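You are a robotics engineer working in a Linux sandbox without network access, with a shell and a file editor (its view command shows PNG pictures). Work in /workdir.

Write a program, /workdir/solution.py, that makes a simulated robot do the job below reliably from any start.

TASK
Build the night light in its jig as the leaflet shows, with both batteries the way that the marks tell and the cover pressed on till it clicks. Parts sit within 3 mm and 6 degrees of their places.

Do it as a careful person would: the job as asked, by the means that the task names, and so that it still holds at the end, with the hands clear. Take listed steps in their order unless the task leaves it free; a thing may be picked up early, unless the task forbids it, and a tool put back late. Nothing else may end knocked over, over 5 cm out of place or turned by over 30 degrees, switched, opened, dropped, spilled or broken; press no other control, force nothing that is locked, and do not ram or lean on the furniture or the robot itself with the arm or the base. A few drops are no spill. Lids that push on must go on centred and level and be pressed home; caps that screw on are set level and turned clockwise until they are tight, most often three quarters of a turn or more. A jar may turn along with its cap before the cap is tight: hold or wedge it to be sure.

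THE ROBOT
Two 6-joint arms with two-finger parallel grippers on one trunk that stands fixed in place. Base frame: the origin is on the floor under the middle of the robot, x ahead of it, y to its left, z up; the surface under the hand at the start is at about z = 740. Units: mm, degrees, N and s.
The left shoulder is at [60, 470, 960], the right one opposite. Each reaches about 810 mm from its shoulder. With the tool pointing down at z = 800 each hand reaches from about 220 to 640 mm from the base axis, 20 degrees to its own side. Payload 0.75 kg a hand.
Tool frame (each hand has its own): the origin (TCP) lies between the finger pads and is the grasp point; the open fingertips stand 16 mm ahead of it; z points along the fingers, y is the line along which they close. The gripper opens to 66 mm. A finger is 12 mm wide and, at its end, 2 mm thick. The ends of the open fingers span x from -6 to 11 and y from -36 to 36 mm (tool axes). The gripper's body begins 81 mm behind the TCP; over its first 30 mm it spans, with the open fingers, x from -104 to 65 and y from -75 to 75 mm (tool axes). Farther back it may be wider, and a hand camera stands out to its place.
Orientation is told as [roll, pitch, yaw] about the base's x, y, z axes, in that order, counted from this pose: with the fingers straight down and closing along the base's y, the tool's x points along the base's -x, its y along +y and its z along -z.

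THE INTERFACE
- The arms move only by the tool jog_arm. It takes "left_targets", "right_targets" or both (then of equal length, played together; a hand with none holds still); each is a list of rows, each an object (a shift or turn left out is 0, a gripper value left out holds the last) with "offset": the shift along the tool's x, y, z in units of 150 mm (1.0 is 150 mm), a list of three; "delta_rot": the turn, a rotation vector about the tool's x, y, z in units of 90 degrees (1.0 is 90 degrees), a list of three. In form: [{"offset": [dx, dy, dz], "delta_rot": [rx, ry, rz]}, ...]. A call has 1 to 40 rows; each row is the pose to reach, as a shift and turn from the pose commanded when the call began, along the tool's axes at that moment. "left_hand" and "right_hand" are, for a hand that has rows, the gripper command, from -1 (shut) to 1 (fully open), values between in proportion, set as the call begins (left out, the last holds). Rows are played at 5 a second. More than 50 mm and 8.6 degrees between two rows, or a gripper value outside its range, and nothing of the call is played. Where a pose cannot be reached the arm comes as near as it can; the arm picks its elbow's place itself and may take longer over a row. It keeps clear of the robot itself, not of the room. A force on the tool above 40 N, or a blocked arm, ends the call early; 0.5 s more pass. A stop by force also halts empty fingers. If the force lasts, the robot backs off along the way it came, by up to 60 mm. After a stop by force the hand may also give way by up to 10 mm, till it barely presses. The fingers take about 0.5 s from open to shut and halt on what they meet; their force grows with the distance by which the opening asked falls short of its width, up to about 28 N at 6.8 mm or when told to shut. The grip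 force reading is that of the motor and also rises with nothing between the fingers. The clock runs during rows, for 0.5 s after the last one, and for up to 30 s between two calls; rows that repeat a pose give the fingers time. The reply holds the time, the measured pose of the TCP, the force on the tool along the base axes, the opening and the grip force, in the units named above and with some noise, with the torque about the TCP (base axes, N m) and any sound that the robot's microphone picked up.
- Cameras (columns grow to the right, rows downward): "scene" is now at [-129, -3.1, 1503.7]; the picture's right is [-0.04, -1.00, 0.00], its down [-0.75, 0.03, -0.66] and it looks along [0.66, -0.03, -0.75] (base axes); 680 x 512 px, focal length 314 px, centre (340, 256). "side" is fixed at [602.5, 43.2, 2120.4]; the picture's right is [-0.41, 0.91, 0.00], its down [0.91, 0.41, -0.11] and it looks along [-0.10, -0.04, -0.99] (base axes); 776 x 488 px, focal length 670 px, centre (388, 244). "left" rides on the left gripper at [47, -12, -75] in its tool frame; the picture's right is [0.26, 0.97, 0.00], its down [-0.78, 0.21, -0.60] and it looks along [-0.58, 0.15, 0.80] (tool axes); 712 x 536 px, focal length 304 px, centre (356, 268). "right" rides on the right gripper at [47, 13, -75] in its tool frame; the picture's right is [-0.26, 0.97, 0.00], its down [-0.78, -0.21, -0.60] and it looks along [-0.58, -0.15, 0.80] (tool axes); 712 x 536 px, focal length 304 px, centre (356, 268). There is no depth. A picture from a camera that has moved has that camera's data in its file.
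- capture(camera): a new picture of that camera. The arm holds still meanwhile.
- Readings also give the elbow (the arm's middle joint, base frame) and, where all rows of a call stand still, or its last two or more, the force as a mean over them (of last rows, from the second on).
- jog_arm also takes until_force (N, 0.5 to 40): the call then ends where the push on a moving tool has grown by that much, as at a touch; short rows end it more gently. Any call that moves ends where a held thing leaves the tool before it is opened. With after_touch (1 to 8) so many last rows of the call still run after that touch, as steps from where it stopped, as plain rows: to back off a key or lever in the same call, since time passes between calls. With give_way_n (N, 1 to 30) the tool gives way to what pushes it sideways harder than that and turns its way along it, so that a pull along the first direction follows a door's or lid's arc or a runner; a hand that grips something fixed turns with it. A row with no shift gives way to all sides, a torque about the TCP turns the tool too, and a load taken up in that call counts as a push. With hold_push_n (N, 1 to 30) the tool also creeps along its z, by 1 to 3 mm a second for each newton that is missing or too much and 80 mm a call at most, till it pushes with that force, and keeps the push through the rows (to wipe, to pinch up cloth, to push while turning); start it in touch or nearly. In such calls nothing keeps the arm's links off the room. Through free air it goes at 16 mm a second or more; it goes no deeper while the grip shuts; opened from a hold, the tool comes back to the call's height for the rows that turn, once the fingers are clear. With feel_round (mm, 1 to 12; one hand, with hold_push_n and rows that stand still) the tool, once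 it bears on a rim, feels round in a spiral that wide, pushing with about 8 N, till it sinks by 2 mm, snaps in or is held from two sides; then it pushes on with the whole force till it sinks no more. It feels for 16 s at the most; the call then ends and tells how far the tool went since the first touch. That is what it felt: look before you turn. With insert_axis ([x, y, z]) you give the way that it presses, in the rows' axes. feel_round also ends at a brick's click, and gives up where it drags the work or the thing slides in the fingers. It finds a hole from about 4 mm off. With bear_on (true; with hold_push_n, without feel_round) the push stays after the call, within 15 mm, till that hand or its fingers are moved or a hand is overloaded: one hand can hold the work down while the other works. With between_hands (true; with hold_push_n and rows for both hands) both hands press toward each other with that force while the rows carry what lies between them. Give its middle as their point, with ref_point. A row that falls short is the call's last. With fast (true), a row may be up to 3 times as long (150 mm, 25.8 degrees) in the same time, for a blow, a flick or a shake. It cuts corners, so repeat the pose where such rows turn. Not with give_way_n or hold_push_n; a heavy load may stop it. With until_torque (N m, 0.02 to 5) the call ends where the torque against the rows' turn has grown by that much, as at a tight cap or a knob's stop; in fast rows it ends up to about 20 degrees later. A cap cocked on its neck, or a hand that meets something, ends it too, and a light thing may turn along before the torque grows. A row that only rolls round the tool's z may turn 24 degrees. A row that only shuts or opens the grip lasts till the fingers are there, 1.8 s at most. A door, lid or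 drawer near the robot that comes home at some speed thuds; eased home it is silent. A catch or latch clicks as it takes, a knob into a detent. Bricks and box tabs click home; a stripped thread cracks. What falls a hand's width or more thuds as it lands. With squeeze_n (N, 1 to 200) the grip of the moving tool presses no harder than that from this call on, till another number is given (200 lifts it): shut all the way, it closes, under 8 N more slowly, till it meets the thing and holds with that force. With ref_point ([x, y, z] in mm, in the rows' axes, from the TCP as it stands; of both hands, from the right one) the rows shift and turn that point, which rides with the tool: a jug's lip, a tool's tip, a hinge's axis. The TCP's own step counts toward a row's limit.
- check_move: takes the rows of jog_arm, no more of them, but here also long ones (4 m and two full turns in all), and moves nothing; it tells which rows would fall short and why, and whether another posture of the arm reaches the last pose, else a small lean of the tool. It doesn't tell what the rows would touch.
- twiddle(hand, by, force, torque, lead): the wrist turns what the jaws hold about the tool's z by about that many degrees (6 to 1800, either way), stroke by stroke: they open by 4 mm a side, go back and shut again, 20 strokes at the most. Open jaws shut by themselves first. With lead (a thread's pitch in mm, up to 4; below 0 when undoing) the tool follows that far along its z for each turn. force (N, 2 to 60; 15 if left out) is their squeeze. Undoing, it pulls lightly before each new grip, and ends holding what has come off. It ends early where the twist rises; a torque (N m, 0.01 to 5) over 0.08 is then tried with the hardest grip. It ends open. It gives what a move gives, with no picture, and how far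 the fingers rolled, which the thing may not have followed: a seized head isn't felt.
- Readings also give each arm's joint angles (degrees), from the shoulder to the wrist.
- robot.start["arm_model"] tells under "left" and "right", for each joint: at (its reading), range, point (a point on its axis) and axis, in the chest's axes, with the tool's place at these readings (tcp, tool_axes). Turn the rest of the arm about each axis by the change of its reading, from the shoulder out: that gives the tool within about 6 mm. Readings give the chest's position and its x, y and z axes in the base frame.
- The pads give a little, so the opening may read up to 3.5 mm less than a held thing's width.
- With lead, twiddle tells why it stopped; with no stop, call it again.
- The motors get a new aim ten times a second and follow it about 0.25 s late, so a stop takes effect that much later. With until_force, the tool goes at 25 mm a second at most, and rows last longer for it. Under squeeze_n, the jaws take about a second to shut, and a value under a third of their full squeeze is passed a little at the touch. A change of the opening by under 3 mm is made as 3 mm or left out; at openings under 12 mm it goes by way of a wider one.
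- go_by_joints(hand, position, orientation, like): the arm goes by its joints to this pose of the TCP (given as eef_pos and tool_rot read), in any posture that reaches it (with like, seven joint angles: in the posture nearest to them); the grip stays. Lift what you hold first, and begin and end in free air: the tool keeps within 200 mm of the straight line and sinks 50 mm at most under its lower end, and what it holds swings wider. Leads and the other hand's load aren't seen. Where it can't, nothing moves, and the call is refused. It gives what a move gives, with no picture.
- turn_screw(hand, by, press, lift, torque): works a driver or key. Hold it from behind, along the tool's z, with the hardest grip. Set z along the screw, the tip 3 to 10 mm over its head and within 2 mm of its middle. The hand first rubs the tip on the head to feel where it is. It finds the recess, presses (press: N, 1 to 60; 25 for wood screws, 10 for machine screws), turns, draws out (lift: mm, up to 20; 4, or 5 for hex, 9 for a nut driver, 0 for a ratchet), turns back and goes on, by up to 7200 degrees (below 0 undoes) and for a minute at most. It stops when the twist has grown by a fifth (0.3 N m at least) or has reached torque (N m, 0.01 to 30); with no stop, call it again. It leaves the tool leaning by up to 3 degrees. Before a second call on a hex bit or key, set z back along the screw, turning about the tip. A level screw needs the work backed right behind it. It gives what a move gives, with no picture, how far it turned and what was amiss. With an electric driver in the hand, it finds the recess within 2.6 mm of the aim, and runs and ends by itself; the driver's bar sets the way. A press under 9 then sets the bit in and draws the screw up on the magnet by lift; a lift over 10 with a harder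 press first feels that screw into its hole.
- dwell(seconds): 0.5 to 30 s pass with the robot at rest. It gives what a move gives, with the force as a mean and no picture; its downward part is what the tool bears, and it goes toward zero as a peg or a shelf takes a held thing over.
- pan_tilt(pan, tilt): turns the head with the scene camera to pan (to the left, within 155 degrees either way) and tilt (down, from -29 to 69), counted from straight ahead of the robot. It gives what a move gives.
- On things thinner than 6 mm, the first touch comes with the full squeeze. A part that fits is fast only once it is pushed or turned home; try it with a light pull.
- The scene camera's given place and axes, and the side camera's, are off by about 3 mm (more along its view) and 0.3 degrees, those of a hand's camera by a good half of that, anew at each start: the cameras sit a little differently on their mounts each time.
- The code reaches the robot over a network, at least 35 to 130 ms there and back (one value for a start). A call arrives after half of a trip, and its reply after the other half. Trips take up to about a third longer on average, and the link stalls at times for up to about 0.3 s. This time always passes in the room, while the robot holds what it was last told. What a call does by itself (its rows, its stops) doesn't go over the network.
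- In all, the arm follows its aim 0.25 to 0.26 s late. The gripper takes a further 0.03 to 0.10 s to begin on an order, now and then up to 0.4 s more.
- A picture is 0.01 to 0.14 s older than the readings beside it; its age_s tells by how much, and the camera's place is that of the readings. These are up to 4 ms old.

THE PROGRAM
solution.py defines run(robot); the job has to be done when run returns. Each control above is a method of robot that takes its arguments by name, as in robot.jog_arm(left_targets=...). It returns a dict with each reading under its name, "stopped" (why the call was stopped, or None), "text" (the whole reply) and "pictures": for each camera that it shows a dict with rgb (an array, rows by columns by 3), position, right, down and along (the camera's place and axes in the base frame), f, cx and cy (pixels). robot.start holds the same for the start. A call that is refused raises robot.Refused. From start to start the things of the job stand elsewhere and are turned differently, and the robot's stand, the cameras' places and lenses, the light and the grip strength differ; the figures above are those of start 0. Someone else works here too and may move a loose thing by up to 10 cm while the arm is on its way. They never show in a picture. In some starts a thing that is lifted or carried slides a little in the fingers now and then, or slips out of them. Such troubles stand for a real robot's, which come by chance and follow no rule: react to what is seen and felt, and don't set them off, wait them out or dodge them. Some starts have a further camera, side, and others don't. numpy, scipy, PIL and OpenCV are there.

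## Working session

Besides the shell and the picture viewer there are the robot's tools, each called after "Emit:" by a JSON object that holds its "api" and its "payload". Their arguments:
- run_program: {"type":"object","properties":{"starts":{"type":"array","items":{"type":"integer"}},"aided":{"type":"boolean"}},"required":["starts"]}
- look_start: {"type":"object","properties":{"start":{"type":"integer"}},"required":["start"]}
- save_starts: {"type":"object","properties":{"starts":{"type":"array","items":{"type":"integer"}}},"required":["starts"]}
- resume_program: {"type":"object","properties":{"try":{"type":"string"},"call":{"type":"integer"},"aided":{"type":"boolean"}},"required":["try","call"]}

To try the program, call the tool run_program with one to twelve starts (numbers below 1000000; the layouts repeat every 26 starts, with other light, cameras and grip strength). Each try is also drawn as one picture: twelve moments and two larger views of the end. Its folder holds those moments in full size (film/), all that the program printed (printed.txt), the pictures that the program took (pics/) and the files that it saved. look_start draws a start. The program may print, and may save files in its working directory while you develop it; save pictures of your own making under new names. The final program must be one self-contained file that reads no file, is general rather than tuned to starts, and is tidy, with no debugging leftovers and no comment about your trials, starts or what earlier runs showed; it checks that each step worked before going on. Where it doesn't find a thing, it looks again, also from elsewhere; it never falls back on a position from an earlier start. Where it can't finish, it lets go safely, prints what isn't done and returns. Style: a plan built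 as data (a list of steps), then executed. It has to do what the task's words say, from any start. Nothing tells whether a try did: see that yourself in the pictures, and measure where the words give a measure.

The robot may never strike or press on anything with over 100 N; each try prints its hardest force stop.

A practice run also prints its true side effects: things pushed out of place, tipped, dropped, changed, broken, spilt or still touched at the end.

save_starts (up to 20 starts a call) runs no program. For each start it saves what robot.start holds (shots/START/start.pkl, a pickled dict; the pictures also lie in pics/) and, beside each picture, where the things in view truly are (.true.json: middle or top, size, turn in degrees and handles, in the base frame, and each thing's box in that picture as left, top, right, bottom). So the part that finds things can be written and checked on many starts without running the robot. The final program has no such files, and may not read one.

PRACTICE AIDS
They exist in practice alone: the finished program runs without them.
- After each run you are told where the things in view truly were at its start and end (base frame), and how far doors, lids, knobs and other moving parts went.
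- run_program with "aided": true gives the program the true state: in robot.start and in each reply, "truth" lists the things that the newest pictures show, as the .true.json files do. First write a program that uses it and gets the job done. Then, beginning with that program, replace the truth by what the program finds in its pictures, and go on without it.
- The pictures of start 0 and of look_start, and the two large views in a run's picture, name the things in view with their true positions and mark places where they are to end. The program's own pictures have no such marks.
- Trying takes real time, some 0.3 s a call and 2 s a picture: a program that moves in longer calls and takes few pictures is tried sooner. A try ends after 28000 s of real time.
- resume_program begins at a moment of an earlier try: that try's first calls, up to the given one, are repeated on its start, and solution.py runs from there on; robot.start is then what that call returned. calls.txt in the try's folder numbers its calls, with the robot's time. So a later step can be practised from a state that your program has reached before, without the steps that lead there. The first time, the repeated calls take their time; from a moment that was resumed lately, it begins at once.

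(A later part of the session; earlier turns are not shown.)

```bash
cd /workdir && ls && wc -l src/*.py && cat src/i_builder.py
```

```text
an11.py
an11b.py
an14.py
an4.py
an_f.py
an_g.py
an_h.py
an_n.py
an_s.py
an_t.py
base.py
build.py
core.py
dev.py
e1.py
e2.py
ed.py
ends.pkl
exp.py
lg.py
mont.py
offline.py
old
ov.py
pics
plot.py
rd.py
runs
sh.sh
shots
sm.sh
solution.py
src
srch.pkl
start0
sur.pkl
sur2.pkl
t1.py
t2.py
t3.py
t_all.sh
t_dbg.py
t_e2.py
t_ends.py
t_fall.py
t_fall2.py
t_g.py
t_h.py
t_hunt.py
t_leaf.py
t_lean.py
t_lean2.py
t_lean3.py
t_lean4.py
t_lean5.py
t_ns.py
t_plan.py
t_r.py
t_s2.py
t_s3.py
t_s4.py
t_s5.py
t_s6.py
t_share.py
t_sun.py
t_sun2.py
t_sur.py
t_u.py
t_u2.py
t_u3.py
t_u4.py
t_u5.py
t_u6.py
t_up.py
t_v.py
t_w2.py
t_white.py
t_yaw.py
tv.pkl
v
view_starts.py
vis.py
   192 src/a_geom.py
   215 src/b_things.py
   197 src/c_vision.py
   227 src/d_arms.py
   101 src/e_belief.py
   280 src/f_eyes.py
   289 src/g_planner.py
    90 src/h_hands.py
   470 src/i_builder.py
  2061 total


# ---------------------------------------------------------------- the job

SEATS = {**{name: ("jig", placed(bay, 0, 25)) for name, bay in zip(BATTERIES, BAYS)},
         "light bar": ("jig", placed(0, 0, 33)), "cover": ("jig", placed(0, 0, 13.8)),
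         **{name: ("cover", placed(0, y, 42.4 - TAB_DEPTH)) for name, y in zip(PANES, (-12, 0, 12))}}
IN_SEAT = spread(0.5, 0.5, 0.3, 0.3, 0.2, 0.3)
LOOSE_PARTS = ("cover", "light bar") + BATTERIES
HEAD_POSES = ((0, 49), (18, 42), (-18, 42))
JIG_VIEWS = (((0.5, -0.6, -1), 260), ((0.7, -0.2, -0.9), 200), ((0.2, -0.5, -1), 170))
SCAN_SPOTS = ((400, 120), (400, 340), (640, 340), (640, 120))
FEELERS = [(0, 0)] * 3 + [(0, 0.6), (0, -0.6), (0.8, 0), (-0.8, 0), (0, 1.1), (0, -1.1), (0, 0)]
ROUNDS = 24


class Builder:
    """The actions of the plan. Each does what is next for its aim, and returns True once it has checked that."""

    def __init__(self, robot):
        self.arms = Arms(robot)
        self.kinds, self.belief = make_kinds(), Belief(self.arms)
        self.eyes = Eyes(self.arms, self.belief, self.kinds)
        self.planner = Planner(self.eyes)
        self.hands = Hands(self.planner)
        self.seats, self.reds = dict(SEATS), np.zeros(len(BAYS))
        self.carry, self.last_side, self.clicked = None, "left", set()
        self.touches, self.nudges = Counter(), Counter()

    def carry_out(self, action, *details):
        """Repeats an action till it has worked; gives what went wrong last if it never does."""
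        reason = "it would not stay in place"
        for _ in range(ROUNDS):
            try:
                self.steady()
                if action(self, *details):
                    return None
            except Trouble as trouble:
                reason = str(trouble)
                self.planner.shun(self.last_side)
        return reason

    def steady(self):
        """Takes up the arms again after a stop, and notices a part that has left the fingers."""
        for side in SIDES:
            if self.arms[side].aim is None:
                self.arms.relax(side)
        self.eyes.update()
        if self.carry and not self.gripped(self.carry):
            name = self.carry.name
            self.release(None)
            self.belief.loosen(name, loose_doubt(name))

    # -------------------------------- getting ready

    def make_way(self):
        for side in sorted(SIDES, key=lambda side: -SIDES[side] * self.belief.pose(side)[1, 3]):
            self.arms.go(side, PARKED)
        return all(np.abs(self.arms[side].joints - PARKED).max() < 8 for side in SIDES)

    def survey(self, names):
        """Looks for things with the head camera, from several sides if need be."""
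        for pan, tilt in HEAD_POSES:
            if missing := [name for name in names if name not in self.belief.local]:
                self.arms.call("pan_tilt", pan=pan, tilt=tilt)
                self.eyes.survey(missing)

    def take_stock(self):
        self.survey(FIXTURES + ("leaflet",) + LOOSE_PARTS)
        if any(name not in self.belief.local for name in FIXTURES):
            raise Trouble("the jig, the tray or the rack is not in sight")
        found = [name for name in BATTERIES if name in self.belief.local]
        for name, pose in zip(found, sorted(map(self.belief.pose, found), key=lambda pose: -pose[1, 3])):
            self.belief.put(name, pose, loose_doubt(name))
        return True

    def study_jig(self, side):
        """Learns an arm's errors from pictures of its own fingers and of the jig, and reads the marks in the bays."""
        for gap in (44, 66):
            self.hands.grip(side, gap)
            self.eyes.track(self.eyes.capture(side), side, f"{side} hand")
        sightings = 0
        for towards, distance in JIG_VIEWS:
            if sightings < 2 or np.abs(self.reds).min() < 0.15:
                self.hands.watch(side, apply(self.belief.pose("jig"), 18 * Z), towards * np.array([1, SIDES[side], 1]), distance)
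                if self.eyes.look(side, "jig"):
                    sightings += 1
                    self.reds += [self.eyes.redness(side, bay + MARK_REACH) - self.eyes.redness(side, bay - MARK_REACH)
                                  for bay in BAYS]
        self.hands.park(side)
        if sightings < 2 or np.abs(self.reds).min() < 0.15:
            raise Trouble("the jig and its marks could not be made out")
        for name, red in zip(BATTERIES, self.reds):
            self.seats[name] = "jig", SEATS[name][1] @ swing(2, 0 if red > 0 else 180)
        return True

    # -------------------------------- finding a part

    def look_down(self, point, distance, lean=0.3):
        """Takes the camera of a near hand over a point; gives that hand."""
        side = self.last_side if abs(point[1]) < 60 else "left" if point[1] > 0 else "right"
        outward = unit((point - SHOULDER * [1, SIDES[side], 1]) * [1, 1, 0])
        self.hands.watch(side, point, lean * outward - Z, distance)
        return side

    def inspect(self, name):
        """Looks at a part from close by, and checks that its loose neighbours still lie where they did."""
        if name not in self.belief.local:
            return False
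        if name in PANES:
            side = self.look_down(apply(self.belief.pose(name), 45 * Z), 190, 0.9)
            return self.eyes.look(side, "cover", name)
        side = self.look_down(self.belief.pose(name)[:3, 3], 180)
        seen = self.eyes.look(side, name)
        for other in LOOSE_PARTS:
            if other != name and other in self.belief.local and self.belief.parent[other] is None:
                pose = self.belief.pose(other)
                if self.eyes.track(self.eyes.view, side, other) is False and not self.eyes.search(side, other):
                    self.belief.put(other, pose, loose_doubt(other))
        return seen or self.eyes.search(side, name) and self.eyes.look(side, name)

    def guesses(self, name):
        """Puts a missing part at one likely place after another: a pane in its slots, others where the cameras find them."""
        if name in PANES:
            for base, place in (("rack", self.eyes.slots[name]), self.seats[name]):
                self.belief.put(name, place, IN_SLOT, base)
                yield
            return
        self.eyes.forget(name)
        self.survey((name,))
        yield
        for place in self.eyes.spare_leads[name]:
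            self.belief.put(name, place, loose_doubt(name))
            yield
        for sign, (x, y) in product(SIDES.values(), SCAN_SPOTS):
            side = self.look_down(np.array([x, sign * y, TABLE_TOP]), 300)
            self.eyes.look(side)
            self.eyes.search(side, name)
            yield

    def tell_ends(self, name):
        """Has each hand in turn look at a battery, till it is plain which end is the white one."""
        axis, _, _, point = self.belief.pose(name)[:3].T
        for side in sorted(SIDES, key=lambda side: SIDES[side] * point[1]):
            if self.eyes.votes.get(name, 0) < 0.1:
                self.hands.watch(side, point, axis * np.sign(axis @ (point - SHOULDER * [1, SIDES[side], 1])) - 1.5 * Z, 200)
                self.eyes.look(side, name)

    def on_seat(self, name):
        over, beside = self.misfit(name, self.target(*self.seats[name]))
        return over < self.kinds[name].caught and beside < self.kinds[name].astray

    def locate(self, name):
        """Tells whether a part can be found. If it was set on its seat and isn't seen there at once, a closer look decides."""
        base = self.belief.parent[name] if name in self.belief.local else None
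        if base and base == self.seats[name][0]:
            if self.look_both(base, name) and self.on_seat(name):
                return True
            self.belief.put(name, self.seats[name][1], loose_doubt(name) / 2, base)
        if self.inspect(name):
            return True
        self.withdraw()
        return any(self.inspect(name) for _ in self.guesses(name))

    def look_both(self, base, name):
        """Tracks a part and what it is set on, first with the watching hand; tells whether either camera saw it."""
        return any([self.eyes.look(side, base, name) for side in (OTHER[self.last_side], self.last_side)])

    def target(self, base, place):
        return self.belief.pose(base) @ place

    def misfit(self, name, goal):
        """How far the worse end of a part lies over a pose, and how far beside it."""
        ends = np.outer((-1, 1), self.kinds[name].hull[-1].corners[:, 0].max() * X)
        here, there = apply(self.belief.pose(name), ends), apply(goal, ends)
        offsets = min([here - there, here - there[::-1]][:1 + self.kinds[name].two_ended], key=np.linalg.norm)
        return offsets[:, 2].max(), np.linalg.norm(offsets[:, :2], axis=1).max()

    # -------------------------------- handling a part

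    def gripped(self, carry):
        widest = carry.width / (1 - carry.grip[2, 1] ** 2) + 2.5
        return carry.width - min(5, 0.7 * carry.width) < self.arms[carry.side].gap < widest

    def line_up(self, side, node, goal, rises, look):
        """Comes down toward a goal in stages, and looks before each."""
        for rise in rises:
            look()
            self.hands.come(side, node, raised(goal(), rise))
            self.hands.trim(side, node, goal(), 0.7)

    def reach(self, side, name, grip, gap, rises):
        """Brings the fingers down to a pose on a part that lies still, and gives how far over it they stay.

        A pane shows only its edge from there, so its slot is watched.
        """
        hand, planned = f"{side} hand", self.belief.pose(name)

        def goal():
            return self.belief.pose(name) @ grip

        def look():
            if name in PANES:
                self.eyes.look(side, self.belief.parent[name])
            elif self.eyes.look(side, name) is False or max(apart(planned, self.belief.pose(name))) > 8:
                self.hands.rise(side, 25)
                raise Trouble(f"the {name} is not where it was")

        self.last_side = side
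        self.hands.grip(side, gap)
        self.hands.travel(side, self.hands.posture_for(side, hand, raised(goal(), self.kinds[name].headroom)))
        self.line_up(side, hand, goal, rises, look)
        self.hands.come(side, hand, raised(goal(), 0.5), rises[-1] - 1)
        self.hands.sink(side, hand, goal())
        return self.hands.height(hand, goal())

    def pick(self, carry):
        name, side, headroom = carry.name, carry.side, self.kinds[carry.name].headroom
        arrived = self.reach(side, name, carry.stance @ carry.grip, carry.opening, (headroom - 9, headroom - 9, 6)) < 3.2
        if arrived:
            self.hands.grip(side, 0)
        if not (arrived and self.gripped(carry)):
            self.hands.grip(side, carry.opening)
            self.hands.rise(side, headroom)
            self.belief.loosen(name, loose_doubt(name))
            raise Trouble(f"the fingers missed the {name}")
        self.carry, self.touches[name] = carry, 0
        self.eyes.take_hold(side, name)
        if name in PANES:
            self.ease(carry)
        self.lift(carry)

    def ease(self, carry):
        """Moves a pane that was tilted for the pick a third of the way back, so that it does not wedge in its slot."""
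        back = (carry.source @ (carry.grip - carry.stance @ carry.grip))[:3, 3] / 3
        self.hands.slide(carry.side, carry.side, frame(back) @ self.hands.wished(carry.side, carry.side))

    def lift(self, carry):
        """Draws the part in the hand straight up. If it binds, the arm eases and tries again; if it sticks, it is let go."""
        top = raised(self.belief.pose(carry.name), self.kinds[carry.name].headroom)
        for _ in range(2):
            try:
                return self.hands.rise(carry.side, -self.hands.height(carry.name, top))
            except Trouble:
                self.steady()
                if not self.carry:
                    raise
        self.release(None)
        raise Trouble(f"the {carry.name} sticks")

    def release(self, parent):
        """Opens the fingers and draws them off, backward if one is under the part; that is then taken to rest on the parent."""
        name, side = self.carry.name, self.carry.side
        self.hands.grip(side, release_gap(max(self.carry.width, self.arms[side].gap)))
        self.eyes.let_go(name, parent)
        self.carry = None
        if abs(self.belief.pose(side)[2, 1]) > 0.7:
            self.hands.slide(side, side, self.hands.wished(side, side) @ frame(-30 * Z))
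        self.hands.rise(side, self.kinds[name].headroom)

    def bring(self):
        """Carries the part in the hand over its place; gives the stance in which it is to be put there."""
        name, side, target = self.carry.name, self.carry.side, self.target(self.carry.base, self.carry.place)
        put = self.planner.put(self.carry, target)
        if not put:
            raise Trouble(f"the {name} can't be put down as it is held")
        above, backs = raised(target @ put[1], self.kinds[name].headroom), np.linspace(0, self.kinds[name].standoff, 5)
        postures = np.array([self.hands.posture_for(side, name, above @ frame(back * Y)) for back in backs])
        self.hands.travel(side, postures[np.argmin(self.planner.strain(side, postures, LEEWAY) - backs / 2)])
        self.belief.loosen(name, pad_doubt(self.belief.local[name], SLID) / 4)
        return put[1]

    def lay_down(self):
        name, side, goal = self.carry.name, self.carry.side, self.carry.place @ self.bring()
        self.eyes.look(side, name)
        goal[:2, 3] += np.clip(self.belief.pose(name)[:2, 3] - goal[:2, 3], -12, 12)
        self.hands.come(side, name, raised(goal, 2), 14)
        self.hands.sink(side, name, raised(goal, -8))
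        self.release(None)

    def insert(self):
        """Sets the part in the hand lightly on its place, again and again till the guides have it, and lets it go."""
        name, side, base = self.carry.name, self.carry.side, self.carry.base
        kind, stance, clicks = self.kinds[name], self.bring(), self.arms.clicks

        def goal():
            return self.target(base, self.carry.place) @ stance

        def look():
            if not self.look_both(base, name) and base != "rack":
                self.belief.loosen(name, pad_doubt(self.belief.local[name], SLID))
                raise Trouble(f"the {name} can't be seen in the hand")

        avoid = [shape for rise in (0, kind.headroom) for shape in
                 self.planner.arm_as_obstacle(side, self.hands.posture_for(side, name, raised(goal(), rise)))]
        self.hands.watch(OTHER[side], goal()[:3, 3] + kind.entry * Z, kind.sight * np.array([1, SIDES[side], 1]), 200, avoid)
        if self.misfit(name, goal())[1] > 30:
            stance = self.bring()
        self.line_up(side, name, goal, (kind.headroom - 9, kind.entry + 7), look)
        look()
        for x, y in FEELERS:
            aim = goal() @ frame((x, y, 0))
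            self.hands.come(side, name, raised(aim, kind.entry - 3))
            self.hands.sink(side, name, aim)
            if self.arms.clicks > clicks:
                break
            self.hands.trim(side, name, aim, 0.4)
            self.belief.loosen(f"{side} hand", HAND_PLAY)
            self.belief.loosen(name, pad_doubt(self.belief.local[name], PINCHED) / 2)
            look()
            if self.misfit(name, goal())[0] < kind.caught:
                break
        else:
            raise Trouble(f"the {name} does not go into its place")
        if kind.forces and (self.arms.clicks > clicks or self.arms.push_till_click(side, kind.forces[0])):
            self.clicked.add(name)
        self.release(base)

    def set_aside(self):
        """Gives the part in the hand another place to go to: a pane's slot in the rack, or a free part of the table."""
        carry = self.carry
        if carry.name in PANES:
            carry.base, carry.place = self.seats[carry.name] if carry.base == "rack" else ("rack", self.eyes.slots[carry.name])
        else:
            carry.base, carry.place = None, self.planner.nearest_rest(carry)

    def deliver(self):
        """Puts the part in the hand where it is bound. After a setback it is lifted clear, and after two set aside."""
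        carry = self.carry
        try:
            self.insert() if carry.base else self.lay_down()
        except Trouble:
            self.steady()
            if self.carry:
                over, beside = self.misfit(carry.name, self.target(carry.base, carry.place))
                if beside < 30 and over < self.kinds[carry.name].headroom:
                    self.hands.rise(carry.side, self.kinds[carry.name].headroom - over)
                carry.setbacks += 1
                if carry.setbacks % 2 == 0:
                    self.set_aside()
            raise

    def press(self, name):
        """Presses a part home with the fingertips."""
        self.touches[name] += 1
        if touch := self.planner.touch(name, self.last_side):
            side, grip, gap = touch
            clicks = self.arms.clicks
            self.reach(side, name, grip, gap, (16, 8))
            if self.arms.clicks > clicks or self.arms.push_till_click(side, self.kinds[name].forces[1]):
                self.clicked.add(name)
            self.hands.rise(side, self.kinds[name].headroom)
            self.belief.loosen(name, 4 * LET_GO)

    def lean(self, name):
        """Which way a pane, which has some play in its slot, is out of plumb: 1 to the front, -1 to the back, or 0."""
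        base, place = self.seats[name]
        self.belief.put(name, place, IN_SLOT, base)
        seen = self.eyes.look(OTHER[self.last_side], base, name) or self.inspect(name)
        roll = to_twist(inv(place) @ self.belief.local[name])[3]
        return np.sign(roll) if seen and abs(roll) > 1.5 else 0

    def stand_up(self, name, lean):
        """Lets a pane come to rest with its top loosely between the fingers, each time a little farther against its lean."""
        base, place = self.seats[name]
        self.touches[name] += 1
        self.nudges[name] += 0.7 * lean
        self.belief.put(name, place @ frame(self.nudges[name] * Y), IN_SLOT, base)
        if touch := self.planner.touch(name, self.last_side):
            side, grip, gap = touch
            self.reach(side, name, grip, gap, (24, 16, 8))
            self.hands.grip(side, 7)
            self.arms.call("dwell", seconds=2)
            self.hands.grip(side, gap)
            self.hands.rise(side, self.kinds[name].headroom)
        self.belief.put(name, place, IN_SLOT, base)

    def choose_carry(self, name):
        """The next carry for a part, or for another one that lies in its way. A pane's lean in the rack yields to the fingers."""
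        if self.belief.parent[name] == "rack":
            self.belief.put(name, self.eyes.slots[name], IN_SLOT, "rack")
        if carry := self.planner.first_carry(name, self.target(*self.seats[name])):
            if carry.place is None:
                carry.base, carry.place = self.seats[name]
            return carry
        for other in LOOSE_PARTS:
            if other in self.belief.local and other not in (name, *self.eyes.fixed) and self.planner.in_the_way(name, other):
                if carry := self.locate(other) and self.planner.relay(other, self.target(*self.seats[other])):
                    return carry
        self.eyes.forget(name)
        raise Trouble(f"neither hand can take the {name} to its seat")

    def turn_up(self, name):
        """Looks whether a missing part has fallen over, and takes it up to tip it."""
        for missed, fallen in zip((name, *FALLEN.get(name, ())), FALLEN.get(name, ())):
            self.eyes.forget(missed)
            if self.locate(fallen):
                if not (carry := self.planner.clear_off(fallen)):
                    raise Trouble(f"neither hand can turn the {name} over")
                return self.pick(carry)
        raise Trouble(f"the {name} is nowhere to be seen")

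    def seat(self, name):
        """Takes a part one stage nearer to its seat. It is there once it has clicked or is seen there."""
        kind, (base, place) = self.kinds[name], self.seats[name]
        if self.carry:
            self.deliver()
            return False
        if name not in self.clicked:
            for fallen in FALLEN.get(name, ()):
                self.eyes.forget(fallen)
            if not self.locate(name):
                self.turn_up(name)
                return False
            if kind.forces and self.on_seat(name) and self.touches[name] < 2:
                self.press(name)
                return False
            if not self.on_seat(name) or self.misfit(name, self.target(base, place))[0] > (1.5 if kind.forces else 3):
                if name in BATTERIES:
                    self.tell_ends(name)
                self.pick(self.choose_carry(name))
                return False
            if name in PANES and self.touches[name] < 12 and (lean := self.lean(name)):
                self.stand_up(name, lean)
                return False
        self.belief.put(name, place, IN_SLOT if name in PANES else IN_SEAT, base)
        self.eyes.fixed.add(name)
        return True

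    # -------------------------------- ending

    def put_away(self):
        if self.carry:
            if self.carry.base not in (None, "rack"):
                self.set_aside()
            self.deliver()
        return not self.carry

    def let_down(self):
        """Lowers what is still in the hand till something bears it, and lets it go."""
        if self.carry:
            pose = self.belief.pose(self.carry.name)
            self.hands.sink(self.carry.side, self.carry.name, raised(pose, TABLE_TOP - pose[2, 3]))
            self.release(None)
        return True

    def withdraw(self):
        for side in (OTHER[self.last_side], self.last_side):
            self.hands.park(side)
        return True


PLAN = [("move the arms out of the head camera's view", Builder.make_way),
        ("find the things on the table", Builder.take_stock),
        ("study the jig with the left hand", Builder.study_jig, "left"),
        ("study the jig with the right hand", Builder.study_jig, "right"),
        *[(f"fit the {name}", Builder.seat, name) for name in SEATS],
        ("take the hands clear", Builder.withdraw)]
RETREAT = [Builder.put_away, Builder.let_down, Builder.withdraw]


def run(robot):
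    builder = Builder(robot)
    for index, (_, action, *details) in enumerate(PLAN):
        if reason := builder.carry_out(action, *details):
            for last_action in RETREAT:
                builder.carry_out(last_action)
            print(f"Stopped because {reason}. Not done: " + "; ".join(step[0] for step in PLAN[index:]))
            return
    print("The night light is built.")
```

```bash
cd /workdir && cat src/a_geom.py src/b_things.py
```

```text
"""Builds the night light: two batteries, the light bar, the cover and three panes, in the leaflet's order.

The head camera finds the things roughly. The hand cameras then match shape models to the edges that they
see, and one Kalman filter holds the poses of all things together with the errors of both arms. While one
hand sets a part, the other hand's camera watches from the far side.
"""
from collections import Counter
from dataclasses import dataclass, replace
from functools import lru_cache, partial
from itertools import permutations, product
from operator import attrgetter, itemgetter
from types import SimpleNamespace

import cv2
import numpy as np
from scipy.spatial.transform import Rotation

# ---------------------------------------------------------------- geometry (mm, degrees)

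X, Y, Z = np.eye(3)


def turn(vector):
    return Rotation.from_rotvec(vector, degrees=True).as_matrix()


def frame(position=(0, 0, 0), axes=np.eye(3)):
    pose = np.eye(4)
    pose[:3, :3], pose[:3, 3] = axes, position
    return pose


def inv(pose):
    return frame(-pose[:3, :3].T @ pose[:3, 3], pose[:3, :3].T)


def apply(pose, points):
    return np.asarray(points, float) @ pose[:3, :3].T + pose[:3, 3]


def to_twist(pose):
    return np.r_[pose[:3, 3], Rotation.from_matrix(pose[:3, :3]).as_rotvec(degrees=True)]


def from_twist(twist):
    return frame(twist[:3], turn(twist[3:]))


def swing(axis, degrees):
    """Turns about the x, y or z axis (0, 1, 2) for any array of angles."""
    angle = np.radians(degrees)
    pose = np.tile(np.eye(4), np.shape(angle) + (1, 1))
    i, j = (axis + 1) % 3, (axis + 2) % 3
    pose[..., i, i] = pose[..., j, j] = np.cos(angle)
    pose[..., j, i], pose[..., i, j] = np.sin(angle), -np.sin(angle)
    return pose


def placed(x, y, z, yaw=0.0):
    return frame((x, y, z)) @ swing(2, yaw)


def raised(pose, rise):
    return frame(rise * Z) @ pose


def adjoint(pose):
    """Carries a small twist from a frame to the one in which that frame's pose is given."""
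    axes = pose[:3, :3]
    return np.block([[axes, np.radians(np.cross(pose[:3, 3], axes.T).T)], [np.zeros((3, 3)), axes]])


def spread(*deviations):
    return np.diag(np.square(deviations, dtype=float))


def unit(vector):
    return vector / np.maximum(np.linalg.norm(vector, axis=-1, keepdims=True), 1e-12)


def apart(a, b):
    """Distance and angle between two poses."""
    twist = to_twist(inv(a) @ b)
    return np.linalg.norm(twist[:3]), np.linalg.norm(twist[3:])


def heading(pose):
    return np.degrees(np.arctan2(pose[1, 0], pose[0, 0]))


# ---------------------------------------------------------------- shapes

# Colours as shares of the table's white, and how far brightness (as a logarithm) and hue may stray.
PAINTS = {
    "table": ((0.85, 0.85, 0.85), 0.45, 0.045),
    "wood": ((0.82, 0.63, 0.37), 0.45, 0.045),
    "black": ((0.19, 0.19, 0.20), 0.55, 0.05),
    "red": ((0.95, 0.33, 0.26), 0.5, 0.12),
    "white": ((0.95, 0.95, 0.95), 0.4, 0.05),
    "metal": ((0.62, 0.60, 0.60), 0.6, 0.05),
    "brown": ((0.48, 0.32, 0.25), 0.5, 0.045),
    "hollow": ((0.2, 0.13, 0.1), 0.6, 0.06),
    "slot": ((0.10, 0.08, 0.06), 0.6, 0.08),
    "cell": ((0.17, 0.46, 0.28), 0.55, 0.07),
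    "led": ((0.98, 0.80, 0.25), 0.35, 0.09),
    "green": ((0.30, 0.56, 0.26), 0.5, 0.06),
    "blue": ((0.22, 0.38, 0.75), 0.5, 0.08),
    "yellow": ((0.95, 0.77, 0.18), 0.45, 0.06),
    "walnut": ((0.42, 0.29, 0.22), 0.3, 0.025),
    "moss": ((0.26, 0.50, 0.33), 0.5, 0.055),
    "glow": ((1.05, 1.02, 0.94), 0.1, 0.013),
    "steel": ((0.67, 0.61, 0.56), 0.16, 0.02),
    "zinc": ((0.69, 0.67, 0.645), 0.12, 0.022),
    "paper": ((0.95, 0.95, 0.95), 0.14, 0.03),
    "finger": ((0.19, 0.19, 0.19), 0.7, 0.05),
    "unknown": ((0.5, 0.5, 0.5), 1e3, 1e3),
}
PAINT = {name: index for index, name in enumerate(PAINTS)}


class Solid:
    """A convex body between two rings of corners."""

    def __init__(self, low, high, paint, traced=True):
        n = len(low)
        self.corners = np.vstack([low, high]).astype(float)
        self.paint, self.traced = PAINT[paint], traced
        low, high = self.corners[:n], self.corners[n:]
        i, j = np.arange(n), (np.arange(n) + 1) % n
        caps = [np.cross(ring, ring[j]).sum(0) for ring in (low, high)]
        normals = unit(np.vstack([np.cross(high[j] - low, high - low[j]), caps]))
        anchors = np.vstack([(low + low[j] + high + high[j]) / 4, low[0], high[0]])
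        self.centre = self.corners.mean(0)
        self.radius = np.linalg.norm(self.corners - self.centre, axis=1).max()
        self.normals = normals * np.sign(np.sum(normals * (anchors - self.centre), 1))[:, None]
        self.offsets = (self.normals @ self.corners.T).max(1)
        self.edges = self.corners[np.vstack([np.c_[i, j], np.c_[i, j] + n, np.c_[i, i + n]])]
        self.faces = np.vstack([np.c_[i, i * 0 + n], np.c_[i, i * 0 + n + 1], np.c_[(i - 1) % n, i]])

    def cast(self, origin, rays):
        """How far along each unit ray the solid begins."""
        slope = rays @ self.normals.T
        reach = (self.offsets - self.normals @ origin) / np.where(np.abs(slope) < 1e-12, 1e-12, slope)
        enter = np.where(slope < 0, reach, 0).max(1)
        leave = np.where(slope >= 0, reach, np.inf).min(1)
        return np.where(enter < leave, enter, np.inf)

    def outline(self, eye):
        """The edges that may show from the eye: contours and sharp creases."""
        front = (self.normals @ eye > self.offsets)[self.faces]
        sharp = np.sum(self.normals[self.faces[:, 0]] * self.normals[self.faces[:, 1]], 1) < 0.8
        return np.flatnonzero((front[:, 0] != front[:, 1]) | (front.all(1) & sharp))

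    def clearance(self, points):
        """A lower bound of each point's distance; below zero inside."""
        return (points @ self.normals.T - self.offsets).max(-1)


def prism(outline, axis, start, end, paint, traced=True):
    rings = [np.insert(np.asarray(outline, float), axis, level, axis=1) for level in (start, end)]
    return Solid(*rings, paint, traced)


def box(x, y, length, width, bottom, top, paint, traced=True):
    outline = np.array([[-1, -1], [1, -1], [1, 1], [-1, 1]]) * [length / 2, width / 2] + [x, y]
    return prism(outline, 2, bottom, top, paint, traced)


def mark(x, y, length, width, level, paint):
    return box(x, y, length, width, level - 0.02, level + 0.02, paint)


def circle(a, b, radius, corners=12):
    angles = np.arange(corners) * 2 * np.pi / corners
    return np.c_[a + radius * np.cos(angles), b + radius * np.sin(angles)]


def cast(scene, eye, rays):
    """Distance and paint of what each ray meets first in a list of (solids, pose)."""
    depth, paint = np.full(len(rays), np.inf), np.full(len(rays), PAINT["unknown"])
    for solids, pose in scene:
        origin, local = apply(inv(pose), eye), rays @ pose[:3, :3]
        towards = np.array([solid.centre for solid in solids]) - origin
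        slack = np.sum(towards ** 2, 1) - np.array([solid.radius for solid in solids]) ** 2
        near = (towards @ local.T > np.sqrt(np.maximum(slack, 0))[:, None]) | (slack <= 0)[:, None]
        for solid, chosen in zip(solids, near):
            chosen = np.flatnonzero(chosen)
            if len(chosen):
                distance = solid.cast(origin, local[chosen])
                first = distance < depth[chosen]
                depth[chosen[first]], paint[chosen[first]] = distance[first], solid.paint
    return depth, paint


# ---------------------------------------------------------------- the things of the job
# Each has x along its length, -y to its front and z up from its underside (a battery: from its axis).

TABLE_TOP = 740.0
WORK_AREA = (250, 900, -520, 560)


@dataclass
class Kind:
    solids: list            # what the cameras see
    hull: list              # what the arms keep clear of
    signs: tuple = ()       # for the search: (paint, whether it is there, points)
    yaws: tuple = ()        # the turns that the search tries
    pitch: float = 8.0      # the search's grid
    blur: float = 0.0       # detail finer than this is averaged for the search
    level: float = 0.0      # its usual height over the table
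    holds: tuple = ()       # where the fingertips may go: (x, y, z, turn about z, width, cost)
    margins: tuple = ()     # how much wider than that the fingers may open: (mm, cost)
    slants: tuple = ()      # how the hand may be rolled against it for a whole carry: (degrees, cost)
    picks: tuple = ()       # how the hand may be turned against it at a pick: (poses, costs)
    puts: tuple = ()        # how it may be turned against its seat at a put
    two_ended: bool = True  # whether it is the same when turned end for end
    echoes: tuple = ()      # shifts that lay most of its pattern on itself
    sight: tuple = (0.35, 1, -0.75)  # the way from the right in which the other hand watches it go into its seat
    entry: float = 0.0      # how far over its seat it first meets the guides
    caught: float = 0.0     # how far over its seat the guides surely have it
    astray: float = 3.5     # how far beside its seat they surely don't
    headroom: float = 0.0   # the rise that frees it from its seat, and the open fingers from it
    standoff: float = 0.0   # how far behind its seat it arrives, to be clear of its neighbour
    touches: tuple = ()     # like holds: where the fingertips may press it home or stand it upright
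    tilts: tuple = ()       # like picks: how the hand may be turned for that
    forces: tuple = ()      # the forces to press it home with, through the grip and then with the fingertips


def grid(xs, ys, z):
    return np.array(list(product(xs, ys, [z])), float)


def around(length, width, z):
    """Points on the four sides of a rectangle."""
    shares = np.linspace(-0.4, 0.4, 4)
    return np.vstack([grid(shares * length, (-width / 2, width / 2), z),
                      grid((-length / 2, length / 2), shares * width, z)])


def either_way(angles):
    return [(0, 0.0)] + [(sign * angle, cost) for angle, cost in angles for sign in (-1, 1)]


def stances(rolls=(), ends=((0, 0.0),), pivot=0.0, edge=0.0):
    """Turns end for end, and rolls about the length at the height pivot, each as (degrees, cost).

    They lift the part so that a point which lies edge to its side does not sink.
    """
    poses, costs = [], []
    for (end, end_cost), (roll, roll_cost) in product(ends, either_way(rolls)):
        poses.append(placed(0, 0, pivot + edge * np.sin(np.radians(abs(roll))), end) @ swing(0, roll) @ frame(-pivot * Z))
        costs.append(end_cost + roll_cost)
    return np.array(poses), np.array(costs)


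def jig_kind():
    rim = [box(0, side * 36.73, 209.5, 16.25, 0, 12, "wood") for side in (-1, 1)]
    rim += [box(side * 95.13, 0, 19.25, 57.2, 0, 12, "wood") for side in (-1, 1)]
    chassis = [box(0, 0, 157, 43, 4, 18, "black")]
    chassis += [prism(circle(x, 0, radius), 2, 18, top, "black")
                for x in (-68, 68) for radius, top in ((5, 33), (1.9, 41.5))]
    chassis += [box(x, 0, 5.5, 13, 18, 29, "unknown", False) for x in (-57.8, 0, 57.8)]
    chassis += [box(x, y, 6, 3, 18, 25, "black", False) for x in (-48, -10, 10, 48) for y in (-8.8, 8.8)]
    signs = (("black", True, grid(np.linspace(-72, 72, 8), (-19, 19), 15)),
             ("wood", True, around(190, 74, 12)), ("wood", False, around(236, 116, 6)))
    return Kind(rim + [box(0, 0, 171, 57.2, 4, 12, "black")] + chassis,
                [box(0, 0, 210, 90, 0, 12, "wood")] + chassis, signs, FACING_ROBOT, 5)


def tray_kind():
    board = [box(0, 0, 199.5, 229.4, 0, 8, "wood")]
    fittings = [box(x, 0, 8, 40, 8, 16, "wood", False) for x in (-40, 40)]
    fittings += [box(x, y, 6, 4, 8, 13, "wood", False) for x in (-63, -26, 26, 63) for y in (-84, -65)]
    signs = (("wood", True, around(180, 210, 8)), ("wood", False, around(222, 254, 4)))
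    return Kind(board + fittings, board + fittings, signs, FACING_ROBOT, 6)


def rack_kind():
    board = [box(0, 0, 140, 179.5, 0, 17.7, "wood")]
    front, side = range(-50, 51, 25), range(-70, 71, 35)
    signs = (("wood", True, np.vstack([grid((-64, 64), side, 18), grid(front, (-90,), 5), grid(front, (-90,), 11)])),
             ("wood", False, np.vstack([grid((-85, 85), side, 6), grid(front, (-92, -96), 0)])),
             ("black", False, grid((-40, 0, 40), (-40, 0, 40), 18)))
    return Kind(board, board, signs, FACING_ROBOT, 6)


def leaflet_kind():
    def on_sheet(points):
        return np.array([(u, 0.446 * v, 0.895 * v) for u, v in points])
    stand = [prism([(-4, 0), (130, 270), (140, 270), (196, 0)], 0, -213, 213, "unknown", False)]
    ink = [(-170, 234), (-135, 222), (-100, 210), (-20, 222), (25, 208), (135, 210), (-150, 148), (-115, 138),
           (0, 120), (0, 152), (135, 120), (135, 148), (-133, 32), (-133, 62), (-15, 44), (18, 30), (3, 75),
           (85, 48), (135, 48), (185, 48)]
    blank = [(u, v) for u in (-186, -82, -50, 52, 88, 184) for v in (118, 150)]
    blank += [(u, v) for u in (-180, -90, -50, 52) for v in (30, 60)] + [(u, 290) for u in (20, 100, 180)]
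    return Kind(stand, stand, (("paper", False, on_sheet(ink)), ("paper", True, on_sheet(blank))), FACING_ROBOT)


def battery_kind():
    solids = [prism(circle(0, 0, 7, 24), 0, -25, 9, "cell"), prism(circle(0, 0, 7, 24), 0, 9, 24, "white"),
              prism(circle(0, 0, 6.4), 0, -25.02, -24.98, "unknown", False)]
    signs = (("moss", True, grid(np.linspace(-21, 5, 7), (-2, 2), 3)),
             ("moss", False, np.vstack([grid((-18, -8, 2), (-13, 13), 0), grid((-33, 17), (-3, 3), 0)])))
    holds = [(x, 0, z, 0, 14, (x / 9) ** 2 + cost) for x in range(-16, 17, 4) for z, cost in ((-4.8, 0), (-3, 1.5))]
    holds += [(0, y, z, 90, 50, 3 + abs(y) / 4 + cost) for y in (-3, 0, 3) for z, cost in ((-4.8, 0), (-3, 0.5))]
    rolls = ((6, 0.3), (12, 1.0), (18, 3), (25, 8), (33, 14))
    return Kind(solids, [prism(circle(0, 0, 7.1, 16), 0, -25, 25, "cell")], signs, tuple(range(0, 360, 10)), 2.5,
                level=7, holds=holds, margins=((11, 0), (6, 1.5)), picks=stances(rolls, edge=2),
                puts=stances(rolls, edge=7), two_ended=False, entry=11, caught=8, headroom=30,
                touches=[(x, 0, 6.5, 0, 5, (x / 6) ** 2) for x in (-8, -4, 0, 4, 8)], tilts=stances(rolls, edge=2),
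                forces=((6, 11), (8, 14, 22, 30)))


def bar_kind():
    body = [box(0, 0, 152, 36, 0, 7, "metal")]
    face = [mark(0, 0, 112.5, 32.2, 7, "white")]
    face += [mark((i - 3.5) * 13.72 - 0.4, j * 10.88, 8.1, 5.4, 7.03, "led") for i in range(8) for j in (-1, 0, 1)]
    face += [prism(circle(x, 0, 2.8), 2, 6.98, 7.02, "unknown") for x in (-68, 68)]
    signs = (("glow", True, grid(np.linspace(-46, 46, 7), (-7, 7), 7)), ("steel", True, grid((-66, 66), (-9, 0, 9), 7)),
             ("glow", False, around(134, 50, 7)))
    holds = [(x, 0, z, 0, 36, (x / 32) ** 2 + cost) for x in range(-56, 57, 8) for z, cost in ((-2, 0), (1.5, 0.5), (3.7, 20))]
    return Kind(body + face, body, signs, tuple(range(-180, 0, 6)), 4, blur=3.5, level=14, holds=holds,
                margins=((11, 0), (6, 1)), slants=((3, 1), (6, 5), (10, 12)), picks=stances(),
                puts=stances(((2, 2), (4, 9)), ((0, 0), (180, 3)), edge=18), echoes=(13.72 * X, 10.88 * Y),
                entry=9, caught=4, headroom=28)


def cover_kind():
    body = [box(0, 0, 170, 56, 0, 42.4, "brown")]
    slots = [mark(0, y, 91.7, 4, 42.4, "slot") for y in (-12, 0, 12)]
    signs = (("walnut", True, np.vstack([grid(np.linspace(-78, 78, 5), (-21, 21), z) for z in (4, 39)])),
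             ("walnut", False, np.vstack([around(236, 130, 22), around(210, 104, 22)])))
    holds = [(x, 0, z, 0, 56, (x / 36) ** 2 + cost) for x in range(-72, 73, 12) for z, cost in ((20, 0), (27, 0.7), (34, 3))]
    touches = [(x, 0, 42.4, yaw, 12 / np.cos(np.radians(yaw)) - 1, (x / 15) ** 2 + cost)
               for x in range(-30, 31, 10) for yaw, cost in either_way(((22, 0.5), (45, 1.5)))]
    return Kind(body + slots, body, signs, tuple(range(0, 180, 6)), 6, level=3, holds=holds, margins=((10, 0),),
                slants=((4, 1.5), (8, 6), (13, 12), (18, 20), (23, 32)), picks=stances(),
                puts=stances(((2, 2), (4, 9)), ((0, 0), (180, 0)), edge=28), echoes=(12 * Y,),
                entry=4.2, caught=3.2, headroom=48, touches=touches, tilts=stances(),
                forces=((10, 17, 24, 30), (16, 24, 30, 30)))


def upturned(kind, solids, slopes, **changes):
    """A part that has fallen on its face. Where the arm allows, it is put down on one end so that it tips right way up."""
    half, _, height = kind.hull[0].corners.max(0)
    puts = [(placed(0, 0, 0, end) @ frame(-half * X) @ swing(1, -slope) @ frame((half, 0, height)) @ swing(0, 180), slope / 5)
            for end, slope in product((0, 180), slopes)] + [(swing(2, end), 60) for end in (0, 180)]
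    return replace(kind, solids=solids, echoes=(), puts=tuple(map(np.array, zip(*puts))), **changes)


def upturned_bar_kind():
    solids = [box(0, 0, 152, 36, 0, 7, "unknown", False), mark(0, 0, 152, 36, 7.02, "zinc")]
    solids += [prism(circle(x, 0, 2.3), 2, 7, 7.08, "unknown") for x in (-68, 68)]
    signs = (("zinc", True, grid(np.linspace(-66, 66, 9), (-9, 0, 9), 7)), ("zinc", False, around(184, 64, 4)))
    return upturned(bar_kind(), solids, (50, 60, 70), signs=signs, blur=0, level=0)


def upturned_cover_kind():
    cover = cover_kind()
    return upturned(cover, cover.hull + [mark(0, 0, 158, 44, 42.4, "hollow")], (44, 52, 60))


def toppled_cover_kind():
    """The cover on its side. Where the arm allows, it is put down on a long edge so that it tips onto a face."""
    body = [box(0, 0, 170, 42.4, 0, 56, "brown")]
    holds = [(x, 0, 45, 0, 42.4, (x / 36) ** 2) for x in range(-72, 73, 12)]
    puts = stances(((58, -50), (66, -55)), ((0, 60), (180, 60)), edge=21.2)
    return replace(cover_kind(), solids=body, hull=body, holds=holds, margins=((16, 0), (10, 1)), echoes=(), puts=puts)


def pane_kind(top_edge, paint):
    """A pane from its upper outline, counted from the shoulders over its tab."""
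    top_edge = np.array(top_edge, float) + [0, TAB_DEPTH]
    solids = [prism(np.vstack([[[60, TAB_DEPTH], [-60, TAB_DEPTH]], top_edge]), 1, -1.5, 1.5, paint),
              prism([(-45, 0), (45, 0), (45, TAB_DEPTH), (-45, TAB_DEPTH)], 1, -1.5, 1.5, paint)]
    holds = [(x, 0, np.interp(x, *top_edge.T) - depth, 0, 3, (x / 30) ** 2 + (40 - depth) / 25)
             for x in range(-50, 51, 10) for depth in (16, 24, 32, 40) if np.interp(x, *top_edge.T) - depth > 22]
    crest = top_edge[:, 1].max() - 14
    return Kind(solids, solids, holds=holds, margins=((42, 0), (30, 1), (17, 3)), picks=stances(((2, 0.5), (4, 2), (6, 8)), pivot=6),
                puts=stances(((2, 2), (4, 8))), two_ended=False, sight=(1, 1, -0.8),
                entry=TAB_DEPTH, caught=7, astray=6, headroom=50, standoff=10,
                touches=[(x, 0, crest, 0, 34, (x / 10) ** 2) for x in (-12, -6, 0, 6, 12)],
                tilts=stances(((4, 0.5), (8, 2), (12, 5)), pivot=crest))


FACING_ROBOT = tuple(range(-126, -53, 3))
TAB_DEPTH = 12.0
BAYS = (-29, 29)
MARK_REACH, MARK_SIDE = 17.8, 14.7
BATTERIES = ("first battery", "second battery")
PANES = ("meadow pane", "mountain pane", "sun pane")
FIXTURES = ("jig", "tray", "rack")
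FALLEN = {"light bar": ("upturned light bar",), "cover": ("upturned cover", "toppled cover")}
RACK_SLOTS = [placed(0, y, 17.7 - TAB_DEPTH) for y in (-65, 0, 65)]
ROOM = [box(600, 0, 1200, 1800, TABLE_TOP - 30, TABLE_TOP, "table", False),
        box(0, 0, 380, 1100, 0, 835, "unknown", False)]


def make_kinds():
    arc = np.radians(np.linspace(180, 0, 25))
    return {"jig": jig_kind(), "tray": tray_kind(), "rack": rack_kind(), "leaflet": leaflet_kind(),
            "light bar": bar_kind(), "upturned light bar": upturned_bar_kind(),
            "cover": cover_kind(), "upturned cover": upturned_cover_kind(), "toppled cover": toppled_cover_kind(),
            **dict.fromkeys(BATTERIES, battery_kind()),
            "meadow pane": pane_kind([(x, 48.1 - 16.3 * (x / 60) ** 2) for x in range(-60, 61, 12)], "green"),
            "mountain pane": pane_kind([(-60, 42.5), (-14, 81.2), (0, 86.1), (14, 81.2), (60, 42.5)], "blue"),
            "sun pane": pane_kind(np.c_[60 * np.cos(arc), 64.2 + 60 * np.sin(arc)], "yellow")}
```

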